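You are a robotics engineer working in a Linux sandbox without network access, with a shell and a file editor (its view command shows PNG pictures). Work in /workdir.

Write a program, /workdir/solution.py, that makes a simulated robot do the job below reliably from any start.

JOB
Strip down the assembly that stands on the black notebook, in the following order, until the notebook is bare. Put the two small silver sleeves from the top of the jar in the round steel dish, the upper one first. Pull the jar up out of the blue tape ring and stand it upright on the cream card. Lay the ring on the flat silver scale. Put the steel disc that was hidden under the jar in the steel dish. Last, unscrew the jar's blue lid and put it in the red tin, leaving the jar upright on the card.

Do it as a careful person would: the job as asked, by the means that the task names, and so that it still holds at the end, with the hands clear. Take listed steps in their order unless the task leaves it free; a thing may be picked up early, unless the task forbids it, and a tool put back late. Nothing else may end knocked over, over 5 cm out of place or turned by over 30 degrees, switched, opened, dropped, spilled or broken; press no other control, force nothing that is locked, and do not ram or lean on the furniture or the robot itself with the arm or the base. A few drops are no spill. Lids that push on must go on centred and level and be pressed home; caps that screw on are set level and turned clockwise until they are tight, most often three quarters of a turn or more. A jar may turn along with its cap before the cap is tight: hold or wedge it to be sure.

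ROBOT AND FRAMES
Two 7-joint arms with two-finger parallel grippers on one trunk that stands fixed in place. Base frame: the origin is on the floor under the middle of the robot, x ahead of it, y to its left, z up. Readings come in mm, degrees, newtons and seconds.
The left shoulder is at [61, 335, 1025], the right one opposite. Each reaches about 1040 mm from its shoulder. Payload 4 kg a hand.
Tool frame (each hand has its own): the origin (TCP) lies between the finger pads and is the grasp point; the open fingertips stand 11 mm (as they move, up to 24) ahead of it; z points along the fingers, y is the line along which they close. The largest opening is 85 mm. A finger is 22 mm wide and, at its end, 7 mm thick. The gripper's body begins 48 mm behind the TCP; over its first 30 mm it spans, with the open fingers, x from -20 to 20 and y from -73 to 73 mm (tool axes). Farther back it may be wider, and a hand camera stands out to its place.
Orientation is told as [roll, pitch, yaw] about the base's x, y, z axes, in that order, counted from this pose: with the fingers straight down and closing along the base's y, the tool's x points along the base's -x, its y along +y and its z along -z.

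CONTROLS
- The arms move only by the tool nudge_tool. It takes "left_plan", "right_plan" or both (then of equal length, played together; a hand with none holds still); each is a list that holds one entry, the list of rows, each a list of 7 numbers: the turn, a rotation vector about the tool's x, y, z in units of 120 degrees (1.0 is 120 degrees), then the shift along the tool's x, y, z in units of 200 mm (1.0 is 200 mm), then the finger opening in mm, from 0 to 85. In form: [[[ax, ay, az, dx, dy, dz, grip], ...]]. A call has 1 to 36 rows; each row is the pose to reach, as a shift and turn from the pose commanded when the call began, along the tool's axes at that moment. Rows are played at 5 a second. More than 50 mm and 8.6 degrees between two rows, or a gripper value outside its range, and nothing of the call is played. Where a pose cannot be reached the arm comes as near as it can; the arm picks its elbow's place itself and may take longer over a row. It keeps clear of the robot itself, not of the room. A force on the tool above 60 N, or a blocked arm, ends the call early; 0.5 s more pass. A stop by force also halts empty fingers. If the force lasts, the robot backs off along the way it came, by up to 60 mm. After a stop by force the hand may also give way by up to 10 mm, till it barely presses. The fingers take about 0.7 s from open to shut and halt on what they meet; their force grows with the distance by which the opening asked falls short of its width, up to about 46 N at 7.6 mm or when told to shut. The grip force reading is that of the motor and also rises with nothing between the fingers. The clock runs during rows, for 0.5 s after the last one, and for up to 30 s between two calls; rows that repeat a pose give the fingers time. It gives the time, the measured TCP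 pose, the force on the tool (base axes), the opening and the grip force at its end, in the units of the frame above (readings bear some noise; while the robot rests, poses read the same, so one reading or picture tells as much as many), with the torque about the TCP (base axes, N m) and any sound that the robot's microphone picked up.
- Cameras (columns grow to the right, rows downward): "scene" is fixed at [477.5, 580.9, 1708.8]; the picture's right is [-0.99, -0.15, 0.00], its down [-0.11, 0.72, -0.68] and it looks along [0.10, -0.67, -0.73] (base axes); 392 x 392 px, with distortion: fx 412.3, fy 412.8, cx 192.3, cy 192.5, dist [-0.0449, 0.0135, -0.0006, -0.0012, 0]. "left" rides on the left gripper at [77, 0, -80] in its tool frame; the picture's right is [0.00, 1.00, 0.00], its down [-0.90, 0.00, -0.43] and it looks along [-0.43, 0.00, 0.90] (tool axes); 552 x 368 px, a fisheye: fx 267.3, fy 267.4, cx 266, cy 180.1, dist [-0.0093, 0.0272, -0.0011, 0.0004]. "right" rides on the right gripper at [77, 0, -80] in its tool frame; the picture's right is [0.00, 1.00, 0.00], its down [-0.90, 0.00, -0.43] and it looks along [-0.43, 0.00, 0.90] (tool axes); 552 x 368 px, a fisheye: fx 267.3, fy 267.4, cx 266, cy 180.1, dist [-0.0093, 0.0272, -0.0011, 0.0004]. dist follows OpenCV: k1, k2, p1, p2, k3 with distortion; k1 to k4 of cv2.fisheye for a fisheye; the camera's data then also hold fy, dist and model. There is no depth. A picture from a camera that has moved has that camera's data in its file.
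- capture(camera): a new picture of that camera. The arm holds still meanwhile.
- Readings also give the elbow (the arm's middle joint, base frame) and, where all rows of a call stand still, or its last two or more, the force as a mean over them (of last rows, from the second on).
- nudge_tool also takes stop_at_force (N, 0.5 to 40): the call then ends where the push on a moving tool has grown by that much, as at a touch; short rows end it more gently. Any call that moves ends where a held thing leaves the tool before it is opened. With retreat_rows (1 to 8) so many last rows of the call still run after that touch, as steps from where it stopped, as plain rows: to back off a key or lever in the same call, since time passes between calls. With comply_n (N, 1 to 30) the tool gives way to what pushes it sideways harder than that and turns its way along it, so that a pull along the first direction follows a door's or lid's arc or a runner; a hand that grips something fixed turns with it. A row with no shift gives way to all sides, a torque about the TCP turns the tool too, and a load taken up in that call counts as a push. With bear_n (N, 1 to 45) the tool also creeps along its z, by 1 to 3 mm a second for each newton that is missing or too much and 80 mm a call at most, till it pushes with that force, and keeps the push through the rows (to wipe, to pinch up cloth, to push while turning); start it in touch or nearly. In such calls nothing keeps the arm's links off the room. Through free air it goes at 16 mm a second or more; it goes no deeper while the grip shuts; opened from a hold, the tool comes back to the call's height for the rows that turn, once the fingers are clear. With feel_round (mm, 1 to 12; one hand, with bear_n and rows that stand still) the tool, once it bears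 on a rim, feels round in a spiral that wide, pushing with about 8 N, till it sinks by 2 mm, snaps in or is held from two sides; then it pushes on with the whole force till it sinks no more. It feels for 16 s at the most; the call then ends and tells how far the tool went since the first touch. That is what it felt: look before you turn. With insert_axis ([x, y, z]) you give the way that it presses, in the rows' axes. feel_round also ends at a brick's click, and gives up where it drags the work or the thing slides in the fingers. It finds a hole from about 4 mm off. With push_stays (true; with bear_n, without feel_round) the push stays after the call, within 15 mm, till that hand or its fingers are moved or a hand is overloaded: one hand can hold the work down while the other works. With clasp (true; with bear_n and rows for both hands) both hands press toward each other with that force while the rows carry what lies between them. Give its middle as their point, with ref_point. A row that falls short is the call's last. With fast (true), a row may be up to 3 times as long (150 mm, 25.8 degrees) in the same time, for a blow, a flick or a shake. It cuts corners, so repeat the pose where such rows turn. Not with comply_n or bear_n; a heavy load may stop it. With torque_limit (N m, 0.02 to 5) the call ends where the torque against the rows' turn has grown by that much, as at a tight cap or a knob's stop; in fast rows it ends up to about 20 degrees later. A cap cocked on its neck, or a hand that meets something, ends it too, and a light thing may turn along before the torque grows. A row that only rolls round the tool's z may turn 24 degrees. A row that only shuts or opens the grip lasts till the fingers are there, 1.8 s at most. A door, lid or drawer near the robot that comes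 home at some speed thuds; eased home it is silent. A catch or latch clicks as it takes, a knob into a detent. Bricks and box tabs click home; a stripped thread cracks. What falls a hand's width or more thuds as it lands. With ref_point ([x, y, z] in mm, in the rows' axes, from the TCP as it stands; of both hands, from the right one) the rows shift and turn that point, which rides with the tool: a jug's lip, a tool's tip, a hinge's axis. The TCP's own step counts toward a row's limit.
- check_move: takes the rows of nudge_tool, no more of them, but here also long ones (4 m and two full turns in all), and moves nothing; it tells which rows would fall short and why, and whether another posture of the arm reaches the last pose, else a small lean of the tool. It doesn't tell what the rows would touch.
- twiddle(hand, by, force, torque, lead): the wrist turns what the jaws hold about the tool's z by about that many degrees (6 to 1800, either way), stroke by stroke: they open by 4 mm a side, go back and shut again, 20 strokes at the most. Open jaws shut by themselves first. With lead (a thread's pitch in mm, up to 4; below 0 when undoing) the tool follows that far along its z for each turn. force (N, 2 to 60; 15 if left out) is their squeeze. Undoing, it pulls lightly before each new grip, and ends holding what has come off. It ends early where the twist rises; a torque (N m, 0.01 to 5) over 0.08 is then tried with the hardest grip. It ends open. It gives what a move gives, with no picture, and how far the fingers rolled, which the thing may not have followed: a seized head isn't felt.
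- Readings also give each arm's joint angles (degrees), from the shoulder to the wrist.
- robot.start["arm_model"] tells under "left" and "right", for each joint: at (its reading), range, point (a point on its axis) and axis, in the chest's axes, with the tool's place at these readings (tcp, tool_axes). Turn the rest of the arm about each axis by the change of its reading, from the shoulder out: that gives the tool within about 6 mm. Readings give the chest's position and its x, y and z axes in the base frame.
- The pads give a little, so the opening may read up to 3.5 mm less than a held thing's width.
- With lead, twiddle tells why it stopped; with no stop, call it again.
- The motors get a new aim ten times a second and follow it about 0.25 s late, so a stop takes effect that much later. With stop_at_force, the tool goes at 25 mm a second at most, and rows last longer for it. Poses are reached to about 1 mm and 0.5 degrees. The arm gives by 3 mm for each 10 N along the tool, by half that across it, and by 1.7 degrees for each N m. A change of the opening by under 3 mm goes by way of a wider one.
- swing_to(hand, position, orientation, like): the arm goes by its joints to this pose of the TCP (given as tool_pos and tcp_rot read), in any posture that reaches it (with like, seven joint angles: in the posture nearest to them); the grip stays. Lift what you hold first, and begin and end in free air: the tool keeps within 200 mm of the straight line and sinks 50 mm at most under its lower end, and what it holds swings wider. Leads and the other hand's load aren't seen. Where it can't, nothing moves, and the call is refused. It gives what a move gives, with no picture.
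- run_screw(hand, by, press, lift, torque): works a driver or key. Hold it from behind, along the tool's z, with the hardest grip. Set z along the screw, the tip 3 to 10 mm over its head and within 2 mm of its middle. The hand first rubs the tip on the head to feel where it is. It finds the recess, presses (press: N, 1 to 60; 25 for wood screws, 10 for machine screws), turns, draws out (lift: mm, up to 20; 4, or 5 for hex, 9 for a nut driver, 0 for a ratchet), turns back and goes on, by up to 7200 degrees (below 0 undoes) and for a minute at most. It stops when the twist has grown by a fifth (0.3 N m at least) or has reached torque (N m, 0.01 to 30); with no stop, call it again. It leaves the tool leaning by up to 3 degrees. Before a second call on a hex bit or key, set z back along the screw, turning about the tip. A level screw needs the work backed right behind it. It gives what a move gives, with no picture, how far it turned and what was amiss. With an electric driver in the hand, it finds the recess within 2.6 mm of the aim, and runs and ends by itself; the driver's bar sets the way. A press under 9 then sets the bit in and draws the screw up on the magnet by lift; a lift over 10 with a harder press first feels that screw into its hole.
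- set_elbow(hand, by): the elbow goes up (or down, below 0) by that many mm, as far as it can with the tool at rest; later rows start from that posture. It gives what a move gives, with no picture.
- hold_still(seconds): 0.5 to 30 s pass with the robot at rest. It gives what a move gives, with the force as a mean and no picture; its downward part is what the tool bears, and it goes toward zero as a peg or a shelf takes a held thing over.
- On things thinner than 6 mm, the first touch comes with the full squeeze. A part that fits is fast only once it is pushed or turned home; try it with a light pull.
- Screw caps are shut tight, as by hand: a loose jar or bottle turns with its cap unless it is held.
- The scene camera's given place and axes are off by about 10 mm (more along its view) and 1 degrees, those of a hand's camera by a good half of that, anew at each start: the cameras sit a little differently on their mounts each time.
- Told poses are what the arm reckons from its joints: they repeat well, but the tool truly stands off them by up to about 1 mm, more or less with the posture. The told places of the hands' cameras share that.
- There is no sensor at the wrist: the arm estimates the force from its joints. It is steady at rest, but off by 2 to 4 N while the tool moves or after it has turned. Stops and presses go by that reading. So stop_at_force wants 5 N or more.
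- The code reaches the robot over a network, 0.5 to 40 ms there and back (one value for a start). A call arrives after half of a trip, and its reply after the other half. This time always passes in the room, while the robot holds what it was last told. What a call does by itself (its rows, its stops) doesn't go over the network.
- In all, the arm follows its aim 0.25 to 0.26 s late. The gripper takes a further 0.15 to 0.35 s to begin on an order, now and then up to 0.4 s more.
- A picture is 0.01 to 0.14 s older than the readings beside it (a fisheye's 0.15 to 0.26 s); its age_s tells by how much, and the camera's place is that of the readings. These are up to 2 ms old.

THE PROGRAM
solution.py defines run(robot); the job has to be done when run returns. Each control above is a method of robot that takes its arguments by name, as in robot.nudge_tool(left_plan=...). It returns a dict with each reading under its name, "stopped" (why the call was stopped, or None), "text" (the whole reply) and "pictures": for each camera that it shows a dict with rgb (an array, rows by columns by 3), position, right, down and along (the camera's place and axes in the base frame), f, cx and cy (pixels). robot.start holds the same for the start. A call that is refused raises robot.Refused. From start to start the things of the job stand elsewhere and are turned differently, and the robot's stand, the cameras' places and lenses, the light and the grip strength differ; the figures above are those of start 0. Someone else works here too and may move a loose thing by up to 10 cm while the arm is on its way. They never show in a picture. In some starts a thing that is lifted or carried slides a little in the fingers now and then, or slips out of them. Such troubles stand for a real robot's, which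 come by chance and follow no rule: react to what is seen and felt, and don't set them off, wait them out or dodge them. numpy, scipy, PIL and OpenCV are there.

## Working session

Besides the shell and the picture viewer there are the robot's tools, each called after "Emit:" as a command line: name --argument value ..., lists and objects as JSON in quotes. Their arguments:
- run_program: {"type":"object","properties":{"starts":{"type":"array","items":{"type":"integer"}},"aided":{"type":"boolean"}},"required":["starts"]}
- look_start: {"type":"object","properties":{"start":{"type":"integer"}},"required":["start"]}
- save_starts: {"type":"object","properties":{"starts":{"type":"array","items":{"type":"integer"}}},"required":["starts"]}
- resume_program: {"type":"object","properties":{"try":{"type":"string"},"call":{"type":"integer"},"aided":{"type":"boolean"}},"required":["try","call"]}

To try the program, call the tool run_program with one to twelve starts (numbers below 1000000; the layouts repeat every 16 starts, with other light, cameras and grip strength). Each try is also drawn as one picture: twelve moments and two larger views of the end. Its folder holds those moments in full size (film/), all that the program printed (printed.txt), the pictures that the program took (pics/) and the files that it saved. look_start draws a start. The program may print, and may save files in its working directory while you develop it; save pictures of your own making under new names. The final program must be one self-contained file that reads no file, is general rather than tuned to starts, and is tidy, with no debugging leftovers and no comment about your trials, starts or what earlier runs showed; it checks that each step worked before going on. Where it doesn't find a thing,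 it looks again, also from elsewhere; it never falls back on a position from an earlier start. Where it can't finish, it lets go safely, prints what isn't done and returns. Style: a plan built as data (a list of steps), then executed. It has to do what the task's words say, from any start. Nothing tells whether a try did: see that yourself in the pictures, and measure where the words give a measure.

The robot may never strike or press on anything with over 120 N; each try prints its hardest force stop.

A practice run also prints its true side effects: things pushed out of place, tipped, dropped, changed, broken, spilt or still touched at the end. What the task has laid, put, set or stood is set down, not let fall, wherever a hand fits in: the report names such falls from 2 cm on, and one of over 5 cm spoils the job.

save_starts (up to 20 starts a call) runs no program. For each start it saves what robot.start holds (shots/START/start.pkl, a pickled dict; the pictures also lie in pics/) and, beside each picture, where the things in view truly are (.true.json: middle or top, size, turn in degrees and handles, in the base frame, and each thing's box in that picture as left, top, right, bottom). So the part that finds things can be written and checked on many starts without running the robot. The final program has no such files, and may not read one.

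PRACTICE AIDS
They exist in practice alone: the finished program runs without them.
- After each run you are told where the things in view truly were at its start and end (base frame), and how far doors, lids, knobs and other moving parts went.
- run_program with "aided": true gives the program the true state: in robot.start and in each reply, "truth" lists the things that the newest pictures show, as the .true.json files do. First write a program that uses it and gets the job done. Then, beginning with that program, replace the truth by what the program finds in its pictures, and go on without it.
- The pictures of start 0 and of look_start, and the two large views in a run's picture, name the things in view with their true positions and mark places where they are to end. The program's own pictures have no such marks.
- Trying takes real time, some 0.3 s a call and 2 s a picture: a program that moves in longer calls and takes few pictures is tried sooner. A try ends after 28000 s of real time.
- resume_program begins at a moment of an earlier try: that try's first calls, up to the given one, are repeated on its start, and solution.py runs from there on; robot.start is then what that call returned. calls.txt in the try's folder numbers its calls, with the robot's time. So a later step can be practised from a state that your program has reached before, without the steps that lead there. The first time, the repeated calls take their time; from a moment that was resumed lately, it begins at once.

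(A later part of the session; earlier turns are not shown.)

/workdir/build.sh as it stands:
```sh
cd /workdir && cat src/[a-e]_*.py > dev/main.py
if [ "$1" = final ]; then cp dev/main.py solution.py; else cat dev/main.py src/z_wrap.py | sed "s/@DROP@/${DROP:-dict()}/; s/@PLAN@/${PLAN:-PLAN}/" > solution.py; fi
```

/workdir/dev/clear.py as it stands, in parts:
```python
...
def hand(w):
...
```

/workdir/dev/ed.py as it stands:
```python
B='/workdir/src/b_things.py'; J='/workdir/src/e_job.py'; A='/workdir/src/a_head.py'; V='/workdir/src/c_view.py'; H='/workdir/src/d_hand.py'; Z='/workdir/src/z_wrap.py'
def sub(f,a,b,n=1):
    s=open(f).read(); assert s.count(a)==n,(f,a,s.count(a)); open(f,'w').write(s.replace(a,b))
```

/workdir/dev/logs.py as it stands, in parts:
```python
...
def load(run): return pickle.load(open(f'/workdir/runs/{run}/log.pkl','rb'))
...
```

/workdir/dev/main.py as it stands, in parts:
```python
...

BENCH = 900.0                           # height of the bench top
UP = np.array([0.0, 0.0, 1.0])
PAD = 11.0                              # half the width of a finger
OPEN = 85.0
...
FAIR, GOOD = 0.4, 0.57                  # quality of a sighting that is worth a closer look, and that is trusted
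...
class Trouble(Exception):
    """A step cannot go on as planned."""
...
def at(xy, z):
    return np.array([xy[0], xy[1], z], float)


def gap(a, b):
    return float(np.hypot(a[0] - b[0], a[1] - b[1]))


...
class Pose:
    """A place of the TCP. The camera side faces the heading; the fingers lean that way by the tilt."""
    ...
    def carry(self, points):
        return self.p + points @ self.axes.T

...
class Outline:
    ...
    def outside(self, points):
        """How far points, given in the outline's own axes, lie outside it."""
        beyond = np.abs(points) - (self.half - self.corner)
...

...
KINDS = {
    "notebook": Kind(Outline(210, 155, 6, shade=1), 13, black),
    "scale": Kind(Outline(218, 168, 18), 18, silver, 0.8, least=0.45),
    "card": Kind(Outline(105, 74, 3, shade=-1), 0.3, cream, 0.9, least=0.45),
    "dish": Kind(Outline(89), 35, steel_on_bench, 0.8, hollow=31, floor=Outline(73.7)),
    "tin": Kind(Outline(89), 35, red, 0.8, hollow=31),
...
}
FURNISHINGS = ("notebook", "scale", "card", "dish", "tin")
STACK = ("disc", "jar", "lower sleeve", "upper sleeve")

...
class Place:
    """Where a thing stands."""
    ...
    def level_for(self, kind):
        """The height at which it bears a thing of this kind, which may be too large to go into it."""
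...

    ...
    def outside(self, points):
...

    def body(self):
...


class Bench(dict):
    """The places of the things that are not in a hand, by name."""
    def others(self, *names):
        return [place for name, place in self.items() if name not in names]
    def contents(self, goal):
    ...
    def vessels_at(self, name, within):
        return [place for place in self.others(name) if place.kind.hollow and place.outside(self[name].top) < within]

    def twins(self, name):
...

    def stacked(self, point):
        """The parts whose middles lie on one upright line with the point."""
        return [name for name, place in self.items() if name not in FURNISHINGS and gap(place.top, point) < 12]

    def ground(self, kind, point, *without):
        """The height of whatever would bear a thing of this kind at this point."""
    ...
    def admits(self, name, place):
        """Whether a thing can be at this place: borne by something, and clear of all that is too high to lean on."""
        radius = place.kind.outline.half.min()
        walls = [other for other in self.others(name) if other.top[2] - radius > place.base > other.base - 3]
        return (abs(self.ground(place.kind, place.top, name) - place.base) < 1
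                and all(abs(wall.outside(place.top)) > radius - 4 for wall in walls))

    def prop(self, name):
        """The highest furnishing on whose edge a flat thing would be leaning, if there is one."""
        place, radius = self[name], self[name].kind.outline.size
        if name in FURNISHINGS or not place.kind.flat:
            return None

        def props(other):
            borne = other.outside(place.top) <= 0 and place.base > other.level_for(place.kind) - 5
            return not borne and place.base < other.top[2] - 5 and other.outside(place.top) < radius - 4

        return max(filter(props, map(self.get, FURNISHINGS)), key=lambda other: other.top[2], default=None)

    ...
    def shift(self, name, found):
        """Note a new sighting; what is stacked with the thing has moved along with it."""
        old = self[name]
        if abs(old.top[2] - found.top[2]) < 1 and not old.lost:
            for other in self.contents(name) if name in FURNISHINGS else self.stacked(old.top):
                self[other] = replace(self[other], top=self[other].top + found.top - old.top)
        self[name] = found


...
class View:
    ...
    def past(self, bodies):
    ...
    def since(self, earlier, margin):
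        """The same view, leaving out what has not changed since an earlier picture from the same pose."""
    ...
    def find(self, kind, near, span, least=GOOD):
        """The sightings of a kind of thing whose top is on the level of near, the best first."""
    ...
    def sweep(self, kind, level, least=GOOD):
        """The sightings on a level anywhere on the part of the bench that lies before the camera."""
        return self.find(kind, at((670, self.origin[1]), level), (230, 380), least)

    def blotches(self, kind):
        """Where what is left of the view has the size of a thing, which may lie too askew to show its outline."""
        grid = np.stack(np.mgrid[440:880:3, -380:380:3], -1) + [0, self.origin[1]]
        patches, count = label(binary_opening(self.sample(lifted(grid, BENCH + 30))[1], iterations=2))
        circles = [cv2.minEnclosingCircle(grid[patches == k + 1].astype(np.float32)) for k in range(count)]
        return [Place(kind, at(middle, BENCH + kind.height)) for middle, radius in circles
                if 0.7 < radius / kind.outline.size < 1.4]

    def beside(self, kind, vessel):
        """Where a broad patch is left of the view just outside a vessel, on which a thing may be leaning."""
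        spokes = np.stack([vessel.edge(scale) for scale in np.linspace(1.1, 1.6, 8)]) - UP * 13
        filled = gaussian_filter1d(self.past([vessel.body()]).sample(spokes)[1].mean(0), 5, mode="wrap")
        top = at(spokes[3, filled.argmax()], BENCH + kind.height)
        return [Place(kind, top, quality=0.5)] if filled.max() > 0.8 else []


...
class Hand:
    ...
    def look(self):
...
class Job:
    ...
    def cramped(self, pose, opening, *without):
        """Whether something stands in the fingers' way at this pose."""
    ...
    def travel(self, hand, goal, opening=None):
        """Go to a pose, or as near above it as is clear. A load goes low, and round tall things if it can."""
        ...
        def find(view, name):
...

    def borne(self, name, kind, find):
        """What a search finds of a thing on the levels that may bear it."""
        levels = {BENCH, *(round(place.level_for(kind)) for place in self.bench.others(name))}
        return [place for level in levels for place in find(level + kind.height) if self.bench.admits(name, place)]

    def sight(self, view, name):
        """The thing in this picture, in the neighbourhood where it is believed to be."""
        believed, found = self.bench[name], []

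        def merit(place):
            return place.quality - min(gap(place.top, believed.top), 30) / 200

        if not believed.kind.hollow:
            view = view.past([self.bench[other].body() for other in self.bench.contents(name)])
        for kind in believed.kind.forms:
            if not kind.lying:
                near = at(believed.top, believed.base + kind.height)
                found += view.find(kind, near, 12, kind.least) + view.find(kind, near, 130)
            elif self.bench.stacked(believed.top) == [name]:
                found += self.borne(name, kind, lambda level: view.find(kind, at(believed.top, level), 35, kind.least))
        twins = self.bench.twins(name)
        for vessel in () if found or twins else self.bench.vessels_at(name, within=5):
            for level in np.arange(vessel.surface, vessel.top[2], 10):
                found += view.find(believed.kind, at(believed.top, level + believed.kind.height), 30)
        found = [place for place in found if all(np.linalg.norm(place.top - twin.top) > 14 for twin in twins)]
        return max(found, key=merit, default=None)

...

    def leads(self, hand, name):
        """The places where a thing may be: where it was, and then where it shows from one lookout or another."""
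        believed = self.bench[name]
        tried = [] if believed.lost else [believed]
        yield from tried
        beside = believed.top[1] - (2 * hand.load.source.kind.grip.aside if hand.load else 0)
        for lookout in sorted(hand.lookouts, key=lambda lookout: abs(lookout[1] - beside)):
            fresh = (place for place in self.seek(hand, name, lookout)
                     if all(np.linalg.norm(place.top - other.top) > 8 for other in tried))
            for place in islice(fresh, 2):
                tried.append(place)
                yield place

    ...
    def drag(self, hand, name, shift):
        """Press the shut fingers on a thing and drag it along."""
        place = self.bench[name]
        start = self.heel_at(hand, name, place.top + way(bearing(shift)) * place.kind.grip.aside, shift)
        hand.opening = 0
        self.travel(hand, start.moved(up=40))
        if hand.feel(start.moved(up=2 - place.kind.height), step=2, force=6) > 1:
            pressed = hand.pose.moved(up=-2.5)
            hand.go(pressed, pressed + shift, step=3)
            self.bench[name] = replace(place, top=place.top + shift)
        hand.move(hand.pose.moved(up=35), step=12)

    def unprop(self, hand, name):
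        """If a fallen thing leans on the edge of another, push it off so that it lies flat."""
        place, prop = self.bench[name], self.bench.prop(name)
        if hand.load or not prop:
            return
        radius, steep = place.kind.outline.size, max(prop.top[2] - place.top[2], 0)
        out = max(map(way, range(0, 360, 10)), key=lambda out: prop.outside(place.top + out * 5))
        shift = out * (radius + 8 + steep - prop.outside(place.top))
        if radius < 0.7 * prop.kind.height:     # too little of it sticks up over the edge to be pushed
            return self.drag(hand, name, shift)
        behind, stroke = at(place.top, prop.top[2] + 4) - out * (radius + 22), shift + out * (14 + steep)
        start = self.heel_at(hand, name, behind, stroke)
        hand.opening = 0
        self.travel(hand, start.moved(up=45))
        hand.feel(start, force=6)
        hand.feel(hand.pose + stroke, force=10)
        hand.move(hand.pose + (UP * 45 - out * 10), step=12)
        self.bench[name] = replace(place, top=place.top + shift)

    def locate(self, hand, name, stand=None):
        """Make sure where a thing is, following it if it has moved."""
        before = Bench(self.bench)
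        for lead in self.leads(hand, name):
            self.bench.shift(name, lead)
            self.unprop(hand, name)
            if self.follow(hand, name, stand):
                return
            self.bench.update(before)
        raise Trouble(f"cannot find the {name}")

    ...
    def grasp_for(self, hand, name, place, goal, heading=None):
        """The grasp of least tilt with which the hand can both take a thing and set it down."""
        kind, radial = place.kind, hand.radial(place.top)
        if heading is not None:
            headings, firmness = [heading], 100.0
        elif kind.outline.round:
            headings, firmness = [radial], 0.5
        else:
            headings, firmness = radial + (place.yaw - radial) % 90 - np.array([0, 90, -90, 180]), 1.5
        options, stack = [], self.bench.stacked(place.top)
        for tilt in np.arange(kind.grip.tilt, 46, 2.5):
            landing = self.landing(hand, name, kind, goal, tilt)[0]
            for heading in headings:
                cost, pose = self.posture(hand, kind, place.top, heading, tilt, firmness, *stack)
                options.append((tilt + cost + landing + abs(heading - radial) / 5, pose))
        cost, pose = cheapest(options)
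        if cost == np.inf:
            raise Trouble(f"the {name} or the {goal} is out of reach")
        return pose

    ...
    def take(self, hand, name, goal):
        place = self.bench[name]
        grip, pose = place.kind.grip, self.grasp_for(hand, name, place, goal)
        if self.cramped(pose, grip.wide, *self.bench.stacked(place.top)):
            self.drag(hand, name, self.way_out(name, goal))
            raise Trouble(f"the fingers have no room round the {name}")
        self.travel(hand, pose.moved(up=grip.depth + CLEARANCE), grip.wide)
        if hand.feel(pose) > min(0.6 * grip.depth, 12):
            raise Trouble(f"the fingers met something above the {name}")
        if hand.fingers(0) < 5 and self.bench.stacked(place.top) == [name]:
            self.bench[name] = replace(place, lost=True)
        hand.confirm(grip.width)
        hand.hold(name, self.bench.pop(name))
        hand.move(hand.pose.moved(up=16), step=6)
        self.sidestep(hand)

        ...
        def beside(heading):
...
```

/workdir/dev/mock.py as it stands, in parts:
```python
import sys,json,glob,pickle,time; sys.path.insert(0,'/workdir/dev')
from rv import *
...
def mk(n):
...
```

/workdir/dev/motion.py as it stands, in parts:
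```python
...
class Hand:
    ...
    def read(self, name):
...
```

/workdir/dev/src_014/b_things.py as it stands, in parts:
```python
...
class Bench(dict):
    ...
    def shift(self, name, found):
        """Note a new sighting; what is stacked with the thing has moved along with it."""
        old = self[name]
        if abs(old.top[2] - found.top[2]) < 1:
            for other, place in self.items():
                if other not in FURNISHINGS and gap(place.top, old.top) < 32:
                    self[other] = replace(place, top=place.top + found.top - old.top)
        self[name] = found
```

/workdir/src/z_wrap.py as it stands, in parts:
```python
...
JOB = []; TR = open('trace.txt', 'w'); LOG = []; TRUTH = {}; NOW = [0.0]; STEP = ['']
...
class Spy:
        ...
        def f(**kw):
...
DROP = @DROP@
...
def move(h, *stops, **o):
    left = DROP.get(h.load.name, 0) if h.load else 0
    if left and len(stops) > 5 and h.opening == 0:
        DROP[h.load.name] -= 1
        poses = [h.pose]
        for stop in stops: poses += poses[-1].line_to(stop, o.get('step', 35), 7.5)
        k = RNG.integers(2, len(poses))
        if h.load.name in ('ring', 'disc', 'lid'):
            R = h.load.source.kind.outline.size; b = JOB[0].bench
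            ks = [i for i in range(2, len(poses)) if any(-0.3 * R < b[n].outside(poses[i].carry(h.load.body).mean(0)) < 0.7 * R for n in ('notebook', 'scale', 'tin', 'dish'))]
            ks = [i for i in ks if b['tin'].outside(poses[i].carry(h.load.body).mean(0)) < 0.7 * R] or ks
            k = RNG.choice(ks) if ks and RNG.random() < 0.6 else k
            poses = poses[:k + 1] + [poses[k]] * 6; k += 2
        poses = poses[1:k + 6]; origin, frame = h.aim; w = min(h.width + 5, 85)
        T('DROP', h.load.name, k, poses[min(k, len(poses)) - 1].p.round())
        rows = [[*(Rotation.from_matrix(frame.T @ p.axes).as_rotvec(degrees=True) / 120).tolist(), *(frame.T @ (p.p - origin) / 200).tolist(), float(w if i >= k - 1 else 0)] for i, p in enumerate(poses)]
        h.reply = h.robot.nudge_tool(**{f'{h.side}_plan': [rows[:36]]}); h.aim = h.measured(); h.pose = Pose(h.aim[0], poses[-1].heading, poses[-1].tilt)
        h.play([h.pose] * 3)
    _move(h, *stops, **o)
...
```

```bash
cd /workdir && cat > /tmp/e5.py <<'EOF'
import sys; sys.path.insert(0,'/workdir/dev')
from ed import *
# push, not drag, a leaning disc
sub(J,'''        if radius < 0.7 * prop.kind.height:     # too little of it sticks up over the edge to be pushed
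            return self.drag(hand, name, shift)
        behind, stroke = at(place.top, prop.top[2] + 4)''','''        behind, stroke = at(place.top, prop.top[2] + 3.5)''')
# stack
sub(B,'''    def stacked(self, point):
        """The parts whose middles lie on one upright line with the point."""
        return [name for name, place in self.items() if name not in FURNISHINGS and gap(place.top, point) < 12]
''','''    def stack(self, name):
        """The thing, with the parts of the assembly that are still on one upright line with it."""
        if name in FURNISHINGS or self[name].lost or self.vessels_at(name, within=5):
            return [name]
        return [other for other in self if other not in FURNISHINGS and gap(self[other].top, self[name].top) < 12]
''')
sub(B,"self.stacked(old.top)","self.stack(name)")
sub(B,"        if abs(old.top[2] - found.top[2]) < 1 and not old.lost:\n","        if abs(old.top[2] - found.top[2]) < 1:\n")
sub(B,'''        return [place for place in self.others(name) if place.kind.hollow and place.outside(self[name].top) < within]
''','''        return [vessel for vessel in VESSELS
                if vessel in self and vessel != name and self[vessel].outside(self[name].top) < within]
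''')
sub(B,'''FURNISHINGS = ("notebook", "scale", "card", "dish", "tin")
''','''VESSELS = ("dish", "tin")
FURNISHINGS = ("notebook", "scale", "card", *VESSELS)
''')
sub(B,'''        return (abs(self.ground(place.kind, place.top, name) - place.base) < 1
''','''        return (place.top[0] > BENCH_FRONT and abs(self.ground(place.kind, place.top, name) - place.base) < 1
''')
sub(B,"        if name in FURNISHINGS or not place.kind.flat:\n","        if name in FURNISHINGS or place.lost or not place.kind.flat:\n")
sub(A,'''BENCH = 900.0                           # height of the bench top
''','''BENCH = 900.0                           # height of the bench top
BENCH_FRONT = 440                       # nothing on the bench is nearer to the robot than this
''')
sub(V,"np.mgrid[440:880:3, -380:380:3]","np.mgrid[BENCH_FRONT:880:3, -380:380:3]")
sub(V,"at((670, self.origin[1]), level)","at((BENCH_FRONT + 230, self.origin[1]), level)")
sub(V,"        return [Place(kind, top, quality=0.5)] if","        return [Place(kind, top, quality=GOOD)] if")
s=open(J).read(); a=s.index('        believed, found = self.bench[name], []\n'); b=s.index('    def leads(')
open(J,'w').write(s[:a]+'''        believed, twins, found = self.bench[name], self.bench.twins(name), []
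        loose = name not in FURNISHINGS and self.bench.stack(name) == [name]

        def merit(place):
            return place.quality - min(gap(place.top, believed.top), 30) / 200

        def round_about(kind, span, least):
            if loose:
                return self.borne(name, kind, lambda level: view.find(kind, at(believed.top, level), span, least))
            return [] if kind.lying else view.find(kind, at(believed.top, believed.base + kind.height), span, least)

        if name not in VESSELS:
            view = view.past([self.bench[other].body() for other in self.bench.contents(name)])
        for kind in believed.kind.forms:
            if kind.lying:
                found += round_about(kind, 35, kind.least)
            else:
                found += view.find(kind, at(believed.top, believed.base + kind.height), 12, kind.least)
                found += round_about(kind, 130, GOOD)
        for vessel in () if found or twins else self.bench.vessels_at(name, within=5):
            for level in np.arange(self.bench[vessel].surface, self.bench[vessel].top[2], 10):
                found += view.find(believed.kind, at(believed.top, level + believed.kind.height), 30)
        found = [place for place in found if all(np.linalg.norm(place.top - twin.top) > 14 for twin in twins)]
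        return max(found, key=merit, default=None)

    def vessels_by(self, view, name):
        """The vessels next to a thing, with their places checked: it may have knocked them aside."""
        vessels = [] if name in FURNISHINGS else self.bench.vessels_at(name, within=60)
        for vessel in vessels:
            self.bench.shift(vessel, self.sight(view, vessel) or self.bench[vessel])
        return [self.bench[vessel] for vessel in vessels]

    def seek(self, hand, name, lookout):
        """The sightings of a thing from a lookout, the likeliest first."""
        self.travel(hand, Pose(lookout, 0, hand.pose.tilt if hand.load else 27), None if hand.load else OPEN)
        vessels = self.vessels_by(hand.look(), name)
        believed, view = self.bench[name], hand.view.past([twin.body() for twin in self.bench.twins(name)])
        if believed.lost:
            found = [replace(believed, quality=0.5)]
        else:
            found = [] if believed.kind.lying else view.sweep(believed.kind, believed.top[2])
        for kind in () if name in FURNISHINGS else believed.kind.forms:
            changes = view.since(hand.lookouts[lookout], margin=10)
            found += self.borne(name, kind, lambda level: changes.sweep(kind, level, FAIR))
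            found += [] if kind.lying else self.borne(name, kind, lambda level: view.sweep(kind, level))
        if believed.kind.looks is blue:
            blues = [place.body() for place in self.bench.others(name) if place.kind.looks is blue]
            found += view.past(blues).blues().blotches(believed.kind)
        elif believed.kind.flat:
            for vessel in vessels:
                found += view.since(hand.lookouts[lookout], margin=0).beside(believed.kind, vessel)
        return sorted(found, key=lambda place: gap(place.top, believed.top) / 2000 - place.quality)

'''+s[b:])
sub(J,'''        before = Bench(self.bench)
        for lead in self.leads(hand, name):
''','''        for lead in self.leads(hand, name):
            before = Bench(self.bench)
''')
sub(J,"options, stack = [], self.bench.stacked(place.top)","options, stack = [], self.bench.stack(name)")
sub(J,'''        place = self.bench[name]
        grip, pose = place.kind.grip, self.grasp_for(hand, name, place, goal)
        if self.cramped(pose, grip.wide, *self.bench.stacked(place.top)):
''','''        if self.vessels_by(hand.view, name) and self.bench.prop(name):
            raise Trouble(f"the {name} leans on something")
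        place = self.bench[name]
        grip, pose = place.kind.grip, self.grasp_for(hand, name, place, goal)
        if self.cramped(pose, grip.wide, *self.bench.stack(name)):
''')
sub(J,"self.bench.stacked(place.top) == [name]","self.bench.stack(name) == [name]")
EOF
python3 /tmp/e5.py && grep -n "stacked" src/*.py dev/*.py | grep -v "^dev/main" ; sh build.sh; python3 dev/mock.py 2>&1 | cut -c1-200 | head -3
```

```text
src/b_things.py:264:        """Note a new sighting; what is stacked with the thing has moved along with it."""
dev/p1.py:22:        p=b[name]; g=j.grasp_for(h,name,p,goal); c0=j.posture(h,p.kind,p.top,h.radial(p.top),g.tilt,.5,*b.stacked(p.top))[0]; b.pop(name); c,q=j.landing(h,name,p.kind,goal,g.tilt)
dev/sol_014.py:283:    def stacked(self, point):
dev/sol_014.py:305:        """Note a new sighting; what is stacked with the thing has moved along with it."""
dev/sol_014.py:822:            cost, pose = self.posture(hand, place.kind, place.top, heading, tilt, firmness, *self.bench.stacked(place.top))
dev/sol_016.py:333:    def stacked(self, point):
dev/sol_016.py:361:        """Note a new sighting; what is stacked with the thing has moved along with it."""
dev/sol_016.py:364:            for other in self.contents(name) if name in FURNISHINGS else self.stacked(old.top):
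dev/sol_016.py:840:            elif self.bench.stacked(believed.top) == [name]:
dev/sol_016.py:945:                cost, pose = self.posture(hand, kind, place.top, heading, tilt, firmness, *self.bench.stacked(place.top))
dev/sol_016.py:958:        if hand.fingers(0) < 5 and self.bench.stacked(place.top) == [name]:
0 [ 526. -213.] up z1081 d0 x630 h-12 0.3s | lo z1061 d-0 x630 h0 0.2s | ja z1009 d-0 x526 h90 0.3s | ri z1008 d0 x627 h-3 0.3s | di z979 d-0 x580 h0 0.2s
1 [612. -61.] up z1081 d0 x622 h5 0.2s | lo z1061 d0 x622 h0 0.2s | ja z1009 d0 x548 h26 0.3s | ri z1008 d-120 x576 h7 0.3s | di z979 d-0 x619 h0 0.2s
2 [603.   8.] up z1081 d-0 x649 h18 0.3s | lo z1061 d-0 x648 h0 0.3s | ja z1008 d-0 x587 h77 0.3s | ri z1008 d-60 x610 h11 0.3s | di z979 d0 x598 h0 0.3s
```

```bash
cd /workdir && cat > /tmp/e6.py <<'EOF'
import sys; sys.path.insert(0,'/workdir/dev')
from ed import *
sub(J,'''    def borne(self, name, kind, find):
        """What a search finds of a thing on the levels that may bear it."""
        levels = {BENCH, *(round(place.level_for(kind)) for place in self.bench.others(name))}
''','''    def borne(self, name, kind, find, within=np.inf):
        """What a search finds of a thing on the levels that may bear it, within some way of where it was."""
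        bearers = [place for place in self.bench.others(name) if place.outside(self.bench[name].top) < within]
        levels = {BENCH, *(round(place.level_for(kind)) for place in bearers)}
''')
sub(J,'''            if loose:
                return self.borne(name, kind, lambda level: view.find(kind, at(believed.top, level), span, least))
            return [] if kind.lying else view.find(kind, at(believed.top, believed.base + kind.height), span, least)
''','''            def find(level):
                return view.find(kind, at(believed.top, level), span, least)

            if loose:
                return self.borne(name, kind, find, within=span)
            return [] if kind.lying else find(believed.base + kind.height)
''')
sub(J,"vessels_by","recheck_vessels",3)
sub(J,'''        if self.recheck_vessels(hand.view, name) and self.bench.prop(name):
''','''        self.recheck_vessels(hand.view, name)
        if self.bench.prop(name):
''')
sub(Z,"ks = [i for i in ks if b['tin'].outside(poses[i].carry(h.load.body).mean(0)) < 0.7 * R] or ks","ks = [i for i in ks if min(b[n].outside(poses[i].carry(h.load.body).mean(0)) for n in VESSELS) < 0.7 * R] or ks")
sub(Z,"    if left and len(stops) > 5 and h.opening == 0:\n","""    rim = DROP.get('rim') and h.load and h.load.name in ('disc', 'lid')
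    if rim:
        R = h.load.source.kind.outline.size
        rim = [i for i, q in enumerate(stops) if -0.9 * R < min(JOB[0].bench[n].outside(q.carry(h.load.body).mean(0)) for n in VESSELS) < 0.8 * R]
        left = left if rim else 0
    if left and len(stops) > 5 and h.opening == 0:
""")
sub(Z,"k = RNG.choice(ks) if ks and RNG.random() < 0.6 else k","k = RNG.choice(ks) if ks and RNG.random() < (1 if rim else 0.6) else k")
EOF
python3 /tmp/e6.py && DROP="{'disc':3,'lid':2,'rim':1}" sh build.sh; cat > /tmp/t10.py <<'EOF'
import sys; sys.path.insert(0,'/workdir/dev')
from mock import *
L=pickle.load(open('/workdir/runs/027_start161/log.pkl','rb'))
j=mk(1); e=L[39]; name,ref,b=e['seek']
j.bench=Bench({n:Place(KINDS[n],t,y,lost=l) for n,(t,y,l) in b.items()})
for i,top in ((40,[744,381,936]),(49,[435,200,936]),(55,[765,374,916])):
    j.bench['disc']=Place(KINDS['disc'],np.array(top,float)); t=time.process_time(); f=j.sight(view(L[i]),'disc'); print(i,f and (f.top.round(1),round(f.quality,2)),round(time.process_time()-t,2))
for n in ('upper sleeve','lower sleeve','dish'):
    t=time.process_time(); f=j.sight(view(L[60]),n); print(n,f and (f.top.round(1),round(f.quality,2)),round(time.process_time()-t,2))
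EOF
python3 /tmp/t10.py
```

```text
40 (array([686.6, 321. , 912. ]), np.float64(0.97)) 0.51
49 None 0.3
55 (array([686.7, 320.7, 912. ]), np.float64(0.88)) 0.54
upper sleeve (array([745.6, 372.1, 924. ]), np.float64(0.82)) 1.3
lower sleeve (array([740.2, 394.8, 924. ]), np.float64(0.82)) 1.18
dish (array([765.7, 388.8, 935. ]), np.float64(0.82)) 0.29
```

```bash
cd /workdir && sed -i "s/if left and len(stops) > 5 and h.opening == 0:/if left and len(stops) > (3 if rim else 5) and h.opening == 0:/" src/z_wrap.py && DROP="{'disc':3,'lid':2,'rim':1}" sh build.sh
```

```text
(no output)
```

Emit:
run_program --starts '[176,178,179,181,184,187]' --aided true

```text
start 176: the program ran to its end; ended at 568 s after 319 calls; force stops 0; side effects: none; picture: runs/028_start176/film.png
truly, at the start (base frame, mm): aluminium spacer middle [670.0, -6.0, 1046.0], turned -90.0 degrees; steel dish middle [661.0, 210.0, 918.0], turned 131.0 degrees; aluminium spacer middle [670.0, -6.0, 1026.0], turned -90.0 degrees; sample jar middle [670.0, -6.0, 969.0], turned -90.0 degrees; route card middle [526.0, -213.0, 900.0], turned 92.0 degrees; masking tape middle [670.0, -6.0, 925.0], turned -90.0 degrees; parts scale pan top [688.0, -366.0, 918.0], turned -90.0 degrees; steel disc middle [670.0, -6.0, 919.0], turned -90.0 degrees; reject tin middle [668.0, -197.0, 918.0], turned 101.0 degrees; jar lid middle [670.0, -6.0, 1009.0], turned -90.0 degrees; notebook middle [670.0, -6.0, 906.0], turned -90.0 degrees; parts scale tare button middle [584.0, -421.0, 919.0], slid to -0.0 (shut 0.0, open 2.0)
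truly, at the end (base frame, mm): aluminium spacer middle [633.0, 202.0, 914.0], turned -69.0 degrees; steel dish middle [657.0, 210.0, 918.0], turned 131.0 degrees; aluminium spacer middle [637.0, 226.0, 914.0], turned -41.0 degrees; sample jar middle [522.0, -213.0, 944.0], turned -103.0 degrees; route card middle [526.0, -213.0, 900.0], turned 92.0 degrees; masking tape middle [683.0, -359.0, 930.0], turned -126.0 degrees; parts scale pan top [688.0, -366.0, 918.0], turned -90.0 degrees; steel disc middle [668.0, 207.0, 910.0], turned -105.0 degrees; reject tin middle [668.0, -197.0, 918.0], turned 101.0 degrees; parts scale tare button middle [584.0, -421.0, 919.0], slid to -0.0 (shut 0.0, open 2.0); parts scale middle [670.0, -366.0, 909.0], turned -90.0 degrees; jar lid middle [583.0, -213.0, 908.0], turned -50.0 degrees; vee block middle [790.0, 494.0, 914.0], turned -90.0 degrees; orange switch cable middle [913.0, -554.0, 1069.0]; aluminium tag middle [775.0, 594.0, 901.0], turned -93.0 degrees; aluminium tag middle [830.0, 594.0, 901.0], turned -89.0 degrees
truly, parts that move: parts scale tare button slides from 0 (shut) to 2 (open) mm: -0 at the start, -0 to -0 on the way, -0 at the end
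While trying to put the disc in the dish: the disc slipped out of the fingers
While trying to put the disc in the dish: the disc slipped out of the fingers
While trying to put the disc in the dish: the disc slipped out of the fingers
While trying to put the lid in the tin: the lid slipped out of the fingers
While trying to put the lid in the tin: the fingers have no room round the lid
While trying to put the lid in the tin: the fingers have no room round the lid
While trying to put the lid in the tin: the fingers have no room round the lid
While trying to put the lid in the tin: the fingers have no room round the lid
While trying to put the lid in the tin: the fingers have no room round the lid
While trying to put the lid in the tin: the fingers have no room round the lid
Not done: put the lid in the tin; leave the jar upright on the card

start 178: the program ran to its end; ended at 612 s after 353 calls; force stops 0; side effects: none; picture: runs/028_start178/film.png
truly, at the start (base frame, mm): aluminium spacer middle [663.0, 150.0, 1046.0], turned -90.0 degrees; steel dish middle [679.0, 536.0, 918.0], turned -26.0 degrees; aluminium spacer middle [663.0, 150.0, 1026.0], turned -90.0 degrees; sample jar middle [663.0, 150.0, 969.0], turned -90.0 degrees; route card middle [603.0, 8.0, 900.0], turned -177.0 degrees; masking tape middle [663.0, 150.0, 925.0], turned -90.0 degrees; parts scale pan top [681.0, -210.0, 918.0], turned -90.0 degrees; steel disc middle [663.0, 150.0, 919.0], turned -90.0 degrees; reject tin middle [839.0, -123.0, 918.0], turned 81.0 degrees; parts scale tare button middle [577.0, -265.0, 919.0], slid to -0.0 (shut 0.0, open 2.0); jar lid middle [663.0, 150.0, 1009.0], turned -90.0 degrees; parts scale middle [663.0, -210.0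, 909.0], turned -90.0 degrees
truly, at the end (base frame, mm): aluminium spacer middle [659.0, 516.0, 914.0], turned -57.0 degrees; steel dish middle [676.0, 535.0, 918.0], turned -25.0 degrees; aluminium spacer middle [651.0, 539.0, 914.0], turned -19.0 degrees; sample jar middle [604.0, 9.0, 944.0], turned -97.0 degrees; route card middle [603.0, 8.0, 900.0], turned -177.0 degrees; masking tape middle [676.0, -208.0, 930.0], turned -122.0 degrees; parts scale pan top [681.0, -210.0, 918.0], turned -90.0 degrees; steel disc middle [688.0, 540.0, 910.0], turned -64.0 degrees; reject tin middle [872.0, -116.0, 918.0], turned 80.0 degrees; parts scale middle [663.0, -210.0, 909.0], turned -90.0 degrees; notebook middle [663.0, 150.0, 906.0], turned -90.0 degrees; orange switch cable middle [963.0, -454.0, 1069.0]; vee block middle [783.0, 650.0, 914.0], turned -90.0 degrees; start button middle [845.0, -662.0, 962.0], slid to -0.0 (shut 0.0, open 4.0); focus button middle [845.0, -720.0, 962.0], slid to -0.0 (shut 0.0, open 4.0)
truly, parts that move: parts scale tare button slides from 0 (shut) to 2 (open) mm: -0 at the start, -0 to -0 on the way, -0 at the end; start button slides from 0 (shut) to 4 (open) mm: -0 at the start, -0 to -0 on the way, -0 at the end; focus button slides from 0 (shut) to 4 (open) mm: -0 at the start, -0 to -0 on the way, -0 at the end
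While trying to put the disc in the dish: the disc slipped out of the fingers
While trying to put the disc in the dish: the disc slipped out of the fingers
While trying to put the disc in the dish: the disc slipped out of the fingers
While trying to put the lid in the tin: the lid slipped out of the fingers
While trying to put the lid in the tin: the lid leans on something
While trying to put the lid in the tin: the lid slipped out of the fingers
The job is done.

start 179: the program ran to its end; ended at 731 s after 511 calls; force stops 0; side effects: none; picture: runs/028_start179/film.png
truly, at the start (base frame, mm): aluminium spacer middle [670.0, 11.0, 1046.0], turned -90.0 degrees; steel dish middle [779.0, 303.0, 918.0], turned -29.0 degrees; aluminium spacer middle [670.0, 11.0, 1026.0], turned -90.0 degrees; sample jar middle [670.0, 11.0, 969.0], turned -90.0 degrees; route card middle [643.0, -136.0, 900.0], turned -11.0 degrees; masking tape middle [670.0, 11.0, 925.0], turned -90.0 degrees; parts scale pan top [688.0, -349.0, 918.0], turned -90.0 degrees; steel disc middle [670.0, 11.0, 919.0], turned -90.0 degrees; reject tin middle [788.0, -153.0, 918.0], turned 121.0 degrees; jar lid middle [670.0, 11.0, 1009.0], turned -90.0 degrees; notebook middle [670.0, 11.0, 906.0], turned -90.0 degrees; parts scale tare button middle [584.0, -404.0, 919.0], slid to -0.0 (shut 0.0, open 2.0)
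truly, at the end (base frame, mm): aluminium spacer middle [760.0, 323.0, 914.0], turned -59.0 degrees; steel dish middle [777.0, 304.0, 918.0], turned -29.0 degrees; aluminium spacer middle [751.0, 300.0, 914.0], turned -114.0 degrees; sample jar middle [644.0, -137.0, 944.0], turned -101.0 degrees; route card middle [643.0, -136.0, 900.0], turned -11.0 degrees; masking tape middle [684.0, -348.0, 930.0], turned -124.0 degrees; parts scale pan top [688.0, -349.0, 918.0], turned -90.0 degrees; steel disc middle [727.0, 320.0, 922.0], turned -106.0 degrees; reject tin middle [788.0, -153.0, 918.0], turned 121.0 degrees; parts scale tare button middle [584.0, -404.0, 919.0], slid to -0.0 (shut 0.0, open 2.0); parts scale middle [670.0, -349.0, 909.0], turned -90.0 degrees; jar lid middle [644.0, -137.0, 984.0], turned -101.0 degrees; vee block middle [790.0, 511.0, 914.0], turned -90.0 degrees; orange switch cable middle [913.0, -554.0, 1069.0]; aluminium tag middle [775.0, 611.0, 901.0], turned -93.0 degrees; sample stand middle [900.0, 511.0, 912.0], turned -90.0 degrees
truly, parts that move: parts scale tare button slides from 0 (shut) to 2 (open) mm: -0 at the start, -0 to -0 on the way, -0 at the end
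While trying to put the disc in the dish: the left hand closed to 0 mm, not 44 mm
While trying to put the disc in the dish: the disc slipped out of the fingers
While trying to put the disc in the dish: cannot find the disc
While trying to put the disc in the dish: cannot find the disc
While trying to put the disc in the dish: cannot find the disc
While trying to put the disc in the dish: cannot find the disc
While trying to put the disc in the dish: cannot find the disc
Not done: put the disc in the dish; unscrew the lid; put the lid in the tin; leave the jar upright on the card

start 181: the program ran to its end; ended at 801 s after 555 calls; force stops 0; side effects: none; picture: runs/028_start181/film.png
truly, at the start (base frame, mm): aluminium spacer middle [670.0, 175.0, 1046.0], turned -90.0 degrees; steel dish middle [813.0, 540.0, 918.0], turned 148.0 degrees; aluminium spacer middle [670.0, 175.0, 1026.0], turned -90.0 degrees; sample jar middle [670.0, 175.0, 969.0], turned -90.0 degrees; route card middle [542.0, 4.0, 900.0], turned 108.0 degrees; masking tape middle [670.0, 175.0, 925.0], turned -90.0 degrees; parts scale pan top [688.0, -185.0, 918.0], turned -90.0 degrees; steel disc middle [670.0, 175.0, 919.0], turned -90.0 degrees; reject tin middle [723.0, -5.0, 918.0], turned 5.0 degrees; parts scale tare button middle [584.0, -240.0, 919.0], slid to -0.0 (shut 0.0, open 2.0); jar lid middle [670.0, 175.0, 1009.0], turned -90.0 degrees; parts scale middle [670.0, -185.0, 909.0], turned -90.0 degrees
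truly, at the end (base frame, mm): aluminium spacer middle [794.0, 517.0, 914.0], turned -58.0 degrees; steel dish middle [810.0, 537.0, 918.0], turned 148.0 degrees; aluminium spacer middle [784.0, 540.0, 914.0], turned -18.0 degrees; sample jar middle [541.0, 4.0, 944.0], turned -99.0 degrees; route card middle [542.0, 4.0, 900.0], turned 108.0 degrees; masking tape middle [683.0, -183.0, 930.0], turned -120.0 degrees; parts scale pan top [688.0, -185.0, 918.0], turned -90.0 degrees; steel disc middle [752.0, 503.0, 922.0], turned -57.0 degrees; reject tin middle [723.0, -5.0, 918.0], turned 5.0 degrees; parts scale tare button middle [584.0, -240.0, 919.0], slid to -0.0 (shut 0.0, open 2.0); orange switch cable middle [913.0, -454.0, 1069.0]; parts scale middle [670.0, -185.0, 909.0], turned -90.0 degrees; notebook middle [670.0, 175.0, 906.0], turned -90.0 degrees; start button middle [795.0, -662.0, 962.0], slid to -0.0 (shut 0.0, open 4.0); vee block middle [790.0, 675.0, 914.0], turned -90.0 degrees; focus button middle [795.0, -720.0, 962.0], slid to -0.0 (shut 0.0, open 4.0)
truly, parts that move: parts scale tare button slides from 0 (shut) to 2 (open) mm: -0 at the start, -0 to -0 on the way, -0 at the end; start button slides from 0 (shut) to 4 (open) mm: -0 at the start, -0 to -0 on the way, -0 at the end; focus button slides from 0 (shut) to 4 (open) mm: -0 at the start, -0 to -0 on the way, -0 at the end; laser switch turns from 0 (shut) to 90 (open) degrees: 90 at the start, 90 to 90 on the way, 90 at the end
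While trying to put the disc in the dish: the disc slipped out of the fingers
While trying to put the disc in the dish: the disc slipped out of the fingers
While trying to put the disc in the dish: the disc slipped out of the fingers
While trying to put the disc in the dish: cannot find the disc
While trying to put the disc in the dish: cannot find the disc
While trying to put the disc in the dish: cannot find the disc
While trying to put the disc in the dish: cannot find the disc
Not done: put the disc in the dish; unscrew the lid; put the lid in the tin; leave the jar upright on the card

start 184: the program ran to its end; ended at 829 s after 569 calls; force stops 0; side effects: none; picture: runs/028_start184/film.png
truly, at the start (base frame, mm): aluminium spacer middle [604.0, 100.0, 1046.0], turned -90.0 degrees; steel dish middle [781.0, 427.0, 918.0], turned 28.0 degrees; aluminium spacer middle [604.0, 100.0, 1026.0], turned -90.0 degrees; sample jar middle [604.0, 100.0, 969.0], turned -90.0 degrees; route card middle [564.0, -68.0, 900.0], turned 34.0 degrees; masking tape middle [604.0, 100.0, 925.0], turned -90.0 degrees; parts scale pan top [622.0, -260.0, 918.0], turned -90.0 degrees; steel disc middle [604.0, 100.0, 919.0], turned -90.0 degrees; reject tin middle [731.0, -48.0, 918.0], turned -164.0 degrees; jar lid middle [604.0, 100.0, 1009.0], turned -90.0 degrees; notebook middle [604.0, 100.0, 906.0], turned -90.0 degrees; parts scale tare button middle [518.0, -315.0, 919.0], slid to -0.0 (shut 0.0, open 2.0); parts scale middle [604.0, -260.0, 909.0], turned -90.0 degrees
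truly, at the end (base frame, mm): aluminium spacer middle [760.0, 408.0, 914.0], turned -56.0 degrees; steel dish middle [778.0, 427.0, 918.0], turned 28.0 degrees; aluminium spacer middle [753.0, 432.0, 914.0], turned -21.0 degrees; sample jar middle [562.0, -69.0, 944.0], turned -102.0 degrees; route card middle [564.0, -68.0, 900.0], turned 34.0 degrees; masking tape middle [616.0, -257.0, 930.0], turned -93.0 degrees; parts scale pan top [622.0, -260.0, 918.0], turned -90.0 degrees; steel disc middle [723.0, 411.0, 922.0], turned -69.0 degrees; reject tin middle [731.0, -48.0, 918.0], turned -164.0 degrees; parts scale tare button middle [518.0, -315.0, 919.0], slid to -0.0 (shut 0.0, open 2.0); parts scale middle [604.0, -260.0, 909.0], turned -90.0 degrees; vee block middle [724.0, 600.0, 914.0], turned -90.0 degrees; orange switch cable middle [913.0, -504.0, 1069.0]; jar lid middle [562.0, -69.0, 984.0], turned -102.0 degrees; notebook middle [604.0, 100.0, 906.0], turned -90.0 degrees; sample stand middle [834.0, 600.0, 912.0], turned -90.0 degrees
truly, parts that move: parts scale tare button slides from 0 (shut) to 2 (open) mm: -0 at the start, -0 to -0 on the way, -0 at the end; start button slides from 0 (shut) to 4 (open) mm: -0 at the start, -0 to -0 on the way, -0 at the end
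While trying to lay the ring on the scale: the ring slipped out of the fingers
While trying to put the disc in the dish: the disc slipped out of the fingers
While trying to put the disc in the dish: the disc slipped out of the fingers
While trying to put the disc in the dish: the disc slipped out of the fingers
While trying to put the disc in the dish: cannot find the disc
While trying to put the disc in the dish: cannot find the disc
While trying to put the disc in the dish: cannot find the disc
While trying to put the disc in the dish: cannot find the disc
Not done: put the disc in the dish; unscrew the lid; put the lid in the tin; leave the jar upright on the card

start 187: the program ran to its end; ended at 738 s after 492 calls; force stops 0; side effects: none; picture: runs/028_start187/film.png
truly, at the start (base frame, mm): aluminium spacer middle [672.0, 150.0, 1046.0], turned -90.0 degrees; steel dish middle [851.0, 203.0, 918.0], turned -113.0 degrees; aluminium spacer middle [672.0, 150.0, 1026.0], turned -90.0 degrees; sample jar middle [672.0, 150.0, 969.0], turned -90.0 degrees; route card middle [608.0, -16.0, 900.0], turned -165.0 degrees; masking tape middle [672.0, 150.0, 925.0], turned -90.0 degrees; parts scale pan top [690.0, -210.0, 918.0], turned -90.0 degrees; steel disc middle [672.0, 150.0, 919.0], turned -90.0 degrees; reject tin middle [842.0, 42.0, 918.0], turned 12.0 degrees; jar lid middle [672.0, 150.0, 1009.0], turned -90.0 degrees; parts scale tare button middle [586.0, -265.0, 919.0], slid to -0.0 (shut 0.0, open 2.0); notebook middle [672.0, 150.0, 906.0], turned -90.0 degrees; parts scale middle [672.0, -210.0, 909.0], turned -90.0 degrees
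truly, at the end (base frame, mm): aluminium spacer middle [830.0, 223.0, 914.0], turned -80.0 degrees; steel dish middle [848.0, 204.0, 918.0], turned -115.0 degrees; aluminium spacer middle [822.0, 200.0, 914.0], turned -118.0 degrees; sample jar middle [608.0, -17.0, 944.0], turned -98.0 degrees; route card middle [608.0, -16.0, 900.0], turned -165.0 degrees; masking tape middle [687.0, -209.0, 930.0], turned -121.0 degrees; parts scale pan top [690.0, -210.0, 918.0], turned -90.0 degrees; steel disc middle [795.0, 252.0, 922.0], turned -107.0 degrees; reject tin middle [842.0, 42.0, 918.0], turned 12.0 degrees; parts scale tare button middle [586.0, -265.0, 919.0], slid to -0.0 (shut 0.0, open 2.0); parts scale middle [672.0, -210.0, 909.0], turned -90.0 degrees; notebook middle [671.0, 149.0, 906.0], turned -90.0 degrees; orange switch cable middle [963.0, -454.0, 1069.0]; vee block middle [792.0, 650.0, 914.0], turned -90.0 degrees; start button middle [845.0, -662.0, 962.0], slid to -0.0 (shut 0.0, open 4.0); jar lid middle [608.0, -17.0, 984.0], turned -98.0 degrees
truly, parts that move: parts scale tare button slides from 0 (shut) to 2 (open) mm: -0 at the start, -0 to -0 on the way, -0 at the end; start button slides from 0 (shut) to 4 (open) mm: -0 at the start, -0 to -0 on the way, -0 at the end; focus button slides from 0 (shut) to 4 (open) mm: -0 at the start, -0 to -0 on the way, -0 at the end
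While trying to put the disc in the dish: the disc slipped out of the fingers
While trying to put the disc in the dish: the disc slipped out of the fingers
While trying to put the disc in the dish: the disc slipped out of the fingers
While trying to put the disc in the dish: cannot find the disc
While trying to put the disc in the dish: cannot find the disc
While trying to put the disc in the dish: the fingers met something above the disc
While trying to put the disc in the dish: the fingers met something above the disc
Not done: put the disc in the dish; unscrew the lid; put the lid in the tin; leave the jar upright on the card
```

```bash
cd /workdir; for s in 176 178 179 181 184 187; do echo == $s; awk '/STEP put the disc/{f=1} f' runs/028_start$s/trace.txt | grep -E "DROP|SEEK|UNPROP|MOVED|TROUBLE.*(closed|room|met|lean|cannot)" | awk '/cannot/{c++} c<1' | cut -c1-200 | head -24; done
```

```text
== 176
 277.6 DROP disc 6 [634.  73. 965.]
 286.4 SEEK 35 disc 2.2s [([649, 44, 925], 0.97, False), ([649, 44, 925], 0.97, False), ([642, 69, 912], 0.5, False)] true [([650.0, 45.0, 919.0], 0)]
 299.6 DROP disc 4 [633.  73. 961.]
 308.4 SEEK 37 disc 2.7s [([641, 69, 912], 0.5, False), ([641, 89, 912], 0.51, False), ([632, 215, 916], 0.54, False)] true [([640.0, 90.0, 913.0], 19)]
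 325.3 DROP disc 9 [592. 192. 975.]
 334.9 SEEK 40 disc 2.4s [([601, 191, 912], 0.57, False), ([600, 189, 912], 0.5, False)] true [([602.0, 193.0, 922.0], 62)]
 334.9 UNPROP disc [601. 191. 912.]
 461.4 DROP lid 5 [ 629. -206. 1004.]
 469.7 SEEK 48 lid 2.4s [([583, -212, 915], 0.96, False), ([583, -212, 915], 0.96, False), ([581, -211, 915], 0.78, False)] true [([584.0, -213.0, 908.0], 179)]
 486.8 TROUBLE Trouble('the fingers have no room round the lid')
 501.5 TROUBLE Trouble('the fingers have no room round the lid')
 517.1 TROUBLE Trouble('the fingers have no room round the lid')
 531.7 TROUBLE Trouble('the fingers have no room round the lid')
 548.2 TROUBLE Trouble('the fingers have no room round the lid')
 563.4 TROUBLE Trouble('the fingers have no room round the lid')
== 178
 288.4 DROP disc 4 [625. 517. 975.]
 298.0 SEEK 36 disc 2.2s [([619, 517, 912], 0.57, False), ([635, 521, 916], 0.5, False)] true [([615.0, 517.0, 922.0], 90)]
 298.0 UNPROP disc [619. 517. 912.]
 325.0 DROP disc 4 [625. 517. 975.]
 334.4 SEEK 39 disc 2.5s [([619, 520, 912], 0.57, False), ([634, 521, 916], 0.5, False), ([670, 514, 916], 0.41, False)] true [([621.0, 514.0, 922.0], 120)]
 334.4 UNPROP disc [619. 520. 912.]
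 362.3 DROP disc 4 [626. 518. 975.]
 371.6 SEEK 43 disc 2.4s [([620, 518, 912], 0.57, False), ([635, 521, 916], 0.5, False), ([673, 516, 916], 0.46, False)] true [([616.0, 515.0, 922.0], 90)]
 371.6 UNPROP disc [620. 518. 912.]
 507.2 DROP lid 4 [ 784. -138.  975.]
 516.8 SEEK 51 lid 2.8s [([790, -135, 915], 0.5, False), ([794, -138, 915], 0.0, False)] true [([789.0, -139.0, 936.0], 26)]
 526.7 TROUBLE Trouble('the lid leans on something')
 528.9 UNPROP lid [ 789. -141.  915.]
 554.5 DROP lid 4 [ 784. -138.  975.]
 564.4 MOVED reject tin [ 840. -123.  918.] [ 854. -120.  918.]
 564.4 SEEK 57 lid 2.6s [([783, -140, 915], 0.73, False), ([783, -140, 915], 0.73, False), ([790, -136, 915], 0.5, False)] true [([778.0, -142.0, 919.0], 28)]
 564.4 UNPROP lid [ 783. -140.  915.]
 580.0 MOVED reject tin [ 854. -120.  918.] [ 869. -115.  918.]
== 179
 277.2 TROUBLE Trouble('the left hand closed to 0 mm, not 44 mm')
 282.2 SEEK 35 disc 2.0s [([715, -33, 925], 0.92, False), ([715, -33, 925], 0.92, False), ([715, -33, 925], 0.77, False)] true [([717.0, -33.0, 919.0], 0)]
 300.0 DROP disc 4 [724. 322. 976.]
 309.1 SEEK 38 disc 2.7s [([766, 322, 936], 0.52, False), ([735, 318, 916], 0.5, False), ([775, 325, 916], 0.48, False)] true [([727.0, 320.0, 922.0], 90)]
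 342.8 SEEK 47 disc 2.7s [([735, 318, 916], 0.5, False), ([755, 297, 936], 0.48, False), ([768, 326, 936], 0.46, False)] true [([727.0, 320.0, 922.0], 90)]
 376.6 SEEK 56 disc 2.1s [([735, 318, 916], 0.5, False), ([749, 306, 936], 0.42, False)] true [([727.0, 320.0, 922.0], 90)]
== 181
 290.4 DROP disc 4 [759. 516. 976.]
 299.9 SEEK 36 disc 2.8s [([720, 492, 912], 0.68, False), ([720, 492, 912], 0.68, False), ([800, 545, 916], 0.57, False)] true [([721.0, 493.0, 906.0], 180)]
 316.6 DROP disc 4 [759. 516. 976.]
 325.5 SEEK 39 disc 2.8s [([729, 491, 912], 0.67, False), ([729, 491, 912], 0.67, False), ([800, 536, 916], 0.61, False)] true [([729.0, 492.0, 906.0], 0)]
 340.9 DROP disc 4 [759. 516. 976.]
 350.3 SEEK 42 disc 2.8s [([797, 549, 916], 0.63, False), ([799, 537, 916], 0.6, False), ([797, 547, 916], 0.59, False)] true [([752.0, 503.0, 922.0], 90)]
 385.6 SEEK 51 disc 2.6s [([789, 522, 936], 0.55, False), ([770, 520, 916], 0.5, False), ([802, 539, 916], 0.52, False)] true [([752.0, 503.0, 922.0], 90)]
 421.1 SEEK 60 disc 2.4s [([770, 520, 916], 0.5, False), ([813, 533, 916], 0.51, False), ([794, 515, 936], 0.5, False)] true [([752.0, 503.0, 922.0], 90)]
== 184
 310.2 DROP disc 4 [726. 411. 976.]
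 319.3 SEEK 38 disc 2.4s [([689, 402, 912], 0.78, False), ([689, 402, 912], 0.78, False), ([768, 415, 936], 0.53, False)] true [([689.0, 401.0, 906.0], 180)]
 333.9 DROP disc 4 [725. 412. 976.]
 342.6 SEEK 41 disc 2.2s [([685, 401, 912], 0.68, False), ([685, 401, 912], 0.68, False), ([765, 440, 916], 0.6, False)] true [([685.0, 400.0, 906.0], 0)]
 357.7 DROP disc 4 [726. 412. 976.]
 366.1 SEEK 44 disc 2.6s [([777, 415, 916], 0.55, False), ([737, 415, 916], 0.5, False), ([770, 410, 936], 0.46, False)] true [([723.0, 411.0, 922.0], 62)]
 399.2 SEEK 53 disc 2.2s [([737, 415, 916], 0.5, False), ([756, 417, 936], 0.44, False), ([777, 413, 916], 0.42, False)] true [([723.0, 411.0, 922.0], 62)]
 432.1 SEEK 62 disc 2.2s [([719, 431, 912], 0.57, False), ([737, 415, 916], 0.5, False), ([778, 418, 916], 0.46, False)] true [([723.0, 411.0, 922.0], 62)]
 432.1 UNPROP disc [719. 431. 912.]
== 187
 287.3 DROP disc 4 [795. 221. 976.]
 297.4 SEEK 36 disc 2.1s [([770, 246, 912], 0.65, False), ([770, 246, 912], 0.65, False), ([839, 208, 916], 0.63, False)] true [([765.0, 245.0, 913.0], 160)]
 315.1 DROP disc 4 [796. 221. 976.]
 325.2 SEEK 39 disc 2.3s [([830, 214, 936], 0.51, False), ([806, 218, 916], 0.5, False), ([843, 207, 916], 0.5, False)] true [([801.0, 237.0, 923.0], 114)]
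 360.3 SEEK 48 disc 2.1s [([809, 245, 912], 0.57, False), ([806, 218, 916], 0.5, False), ([844, 193, 916], 0.44, False)] true [([801.0, 237.0, 923.0], 114)]
 360.3 UNPROP disc [809. 245. 912.]
 385.9 DROP disc 4 [797. 221. 976.]
 395.0 SEEK 51 disc 2.5s [([843, 208, 916], 0.58, False), ([843, 208, 916], 0.58, False), ([808, 218, 916], 0.5, False)] true [([795.0, 252.0, 922.0], 90)]
 431.0 SEEK 60 disc 2.3s [([808, 218, 916], 0.5, False), ([828, 191, 936], 0.49, False), ([840, 195, 916], 0.46, False)] true [([795.0, 252.0, 922.0], 90)]
 468.9 SEEK 69 disc 2.5s [([838, 225, 936], 0.54, False), ([853, 215, 916], 0.53, False), ([832, 222, 936], 0.51, False)] true [([795.0, 252.0, 922.0], 90)]
```

```bash
cd /workdir && python3 dev/show.py 028_start179:38,39,43 028_start181:42,43,47 028_start184:44,45,49 028_start187:51,52,56
```

```text
(no output)
```

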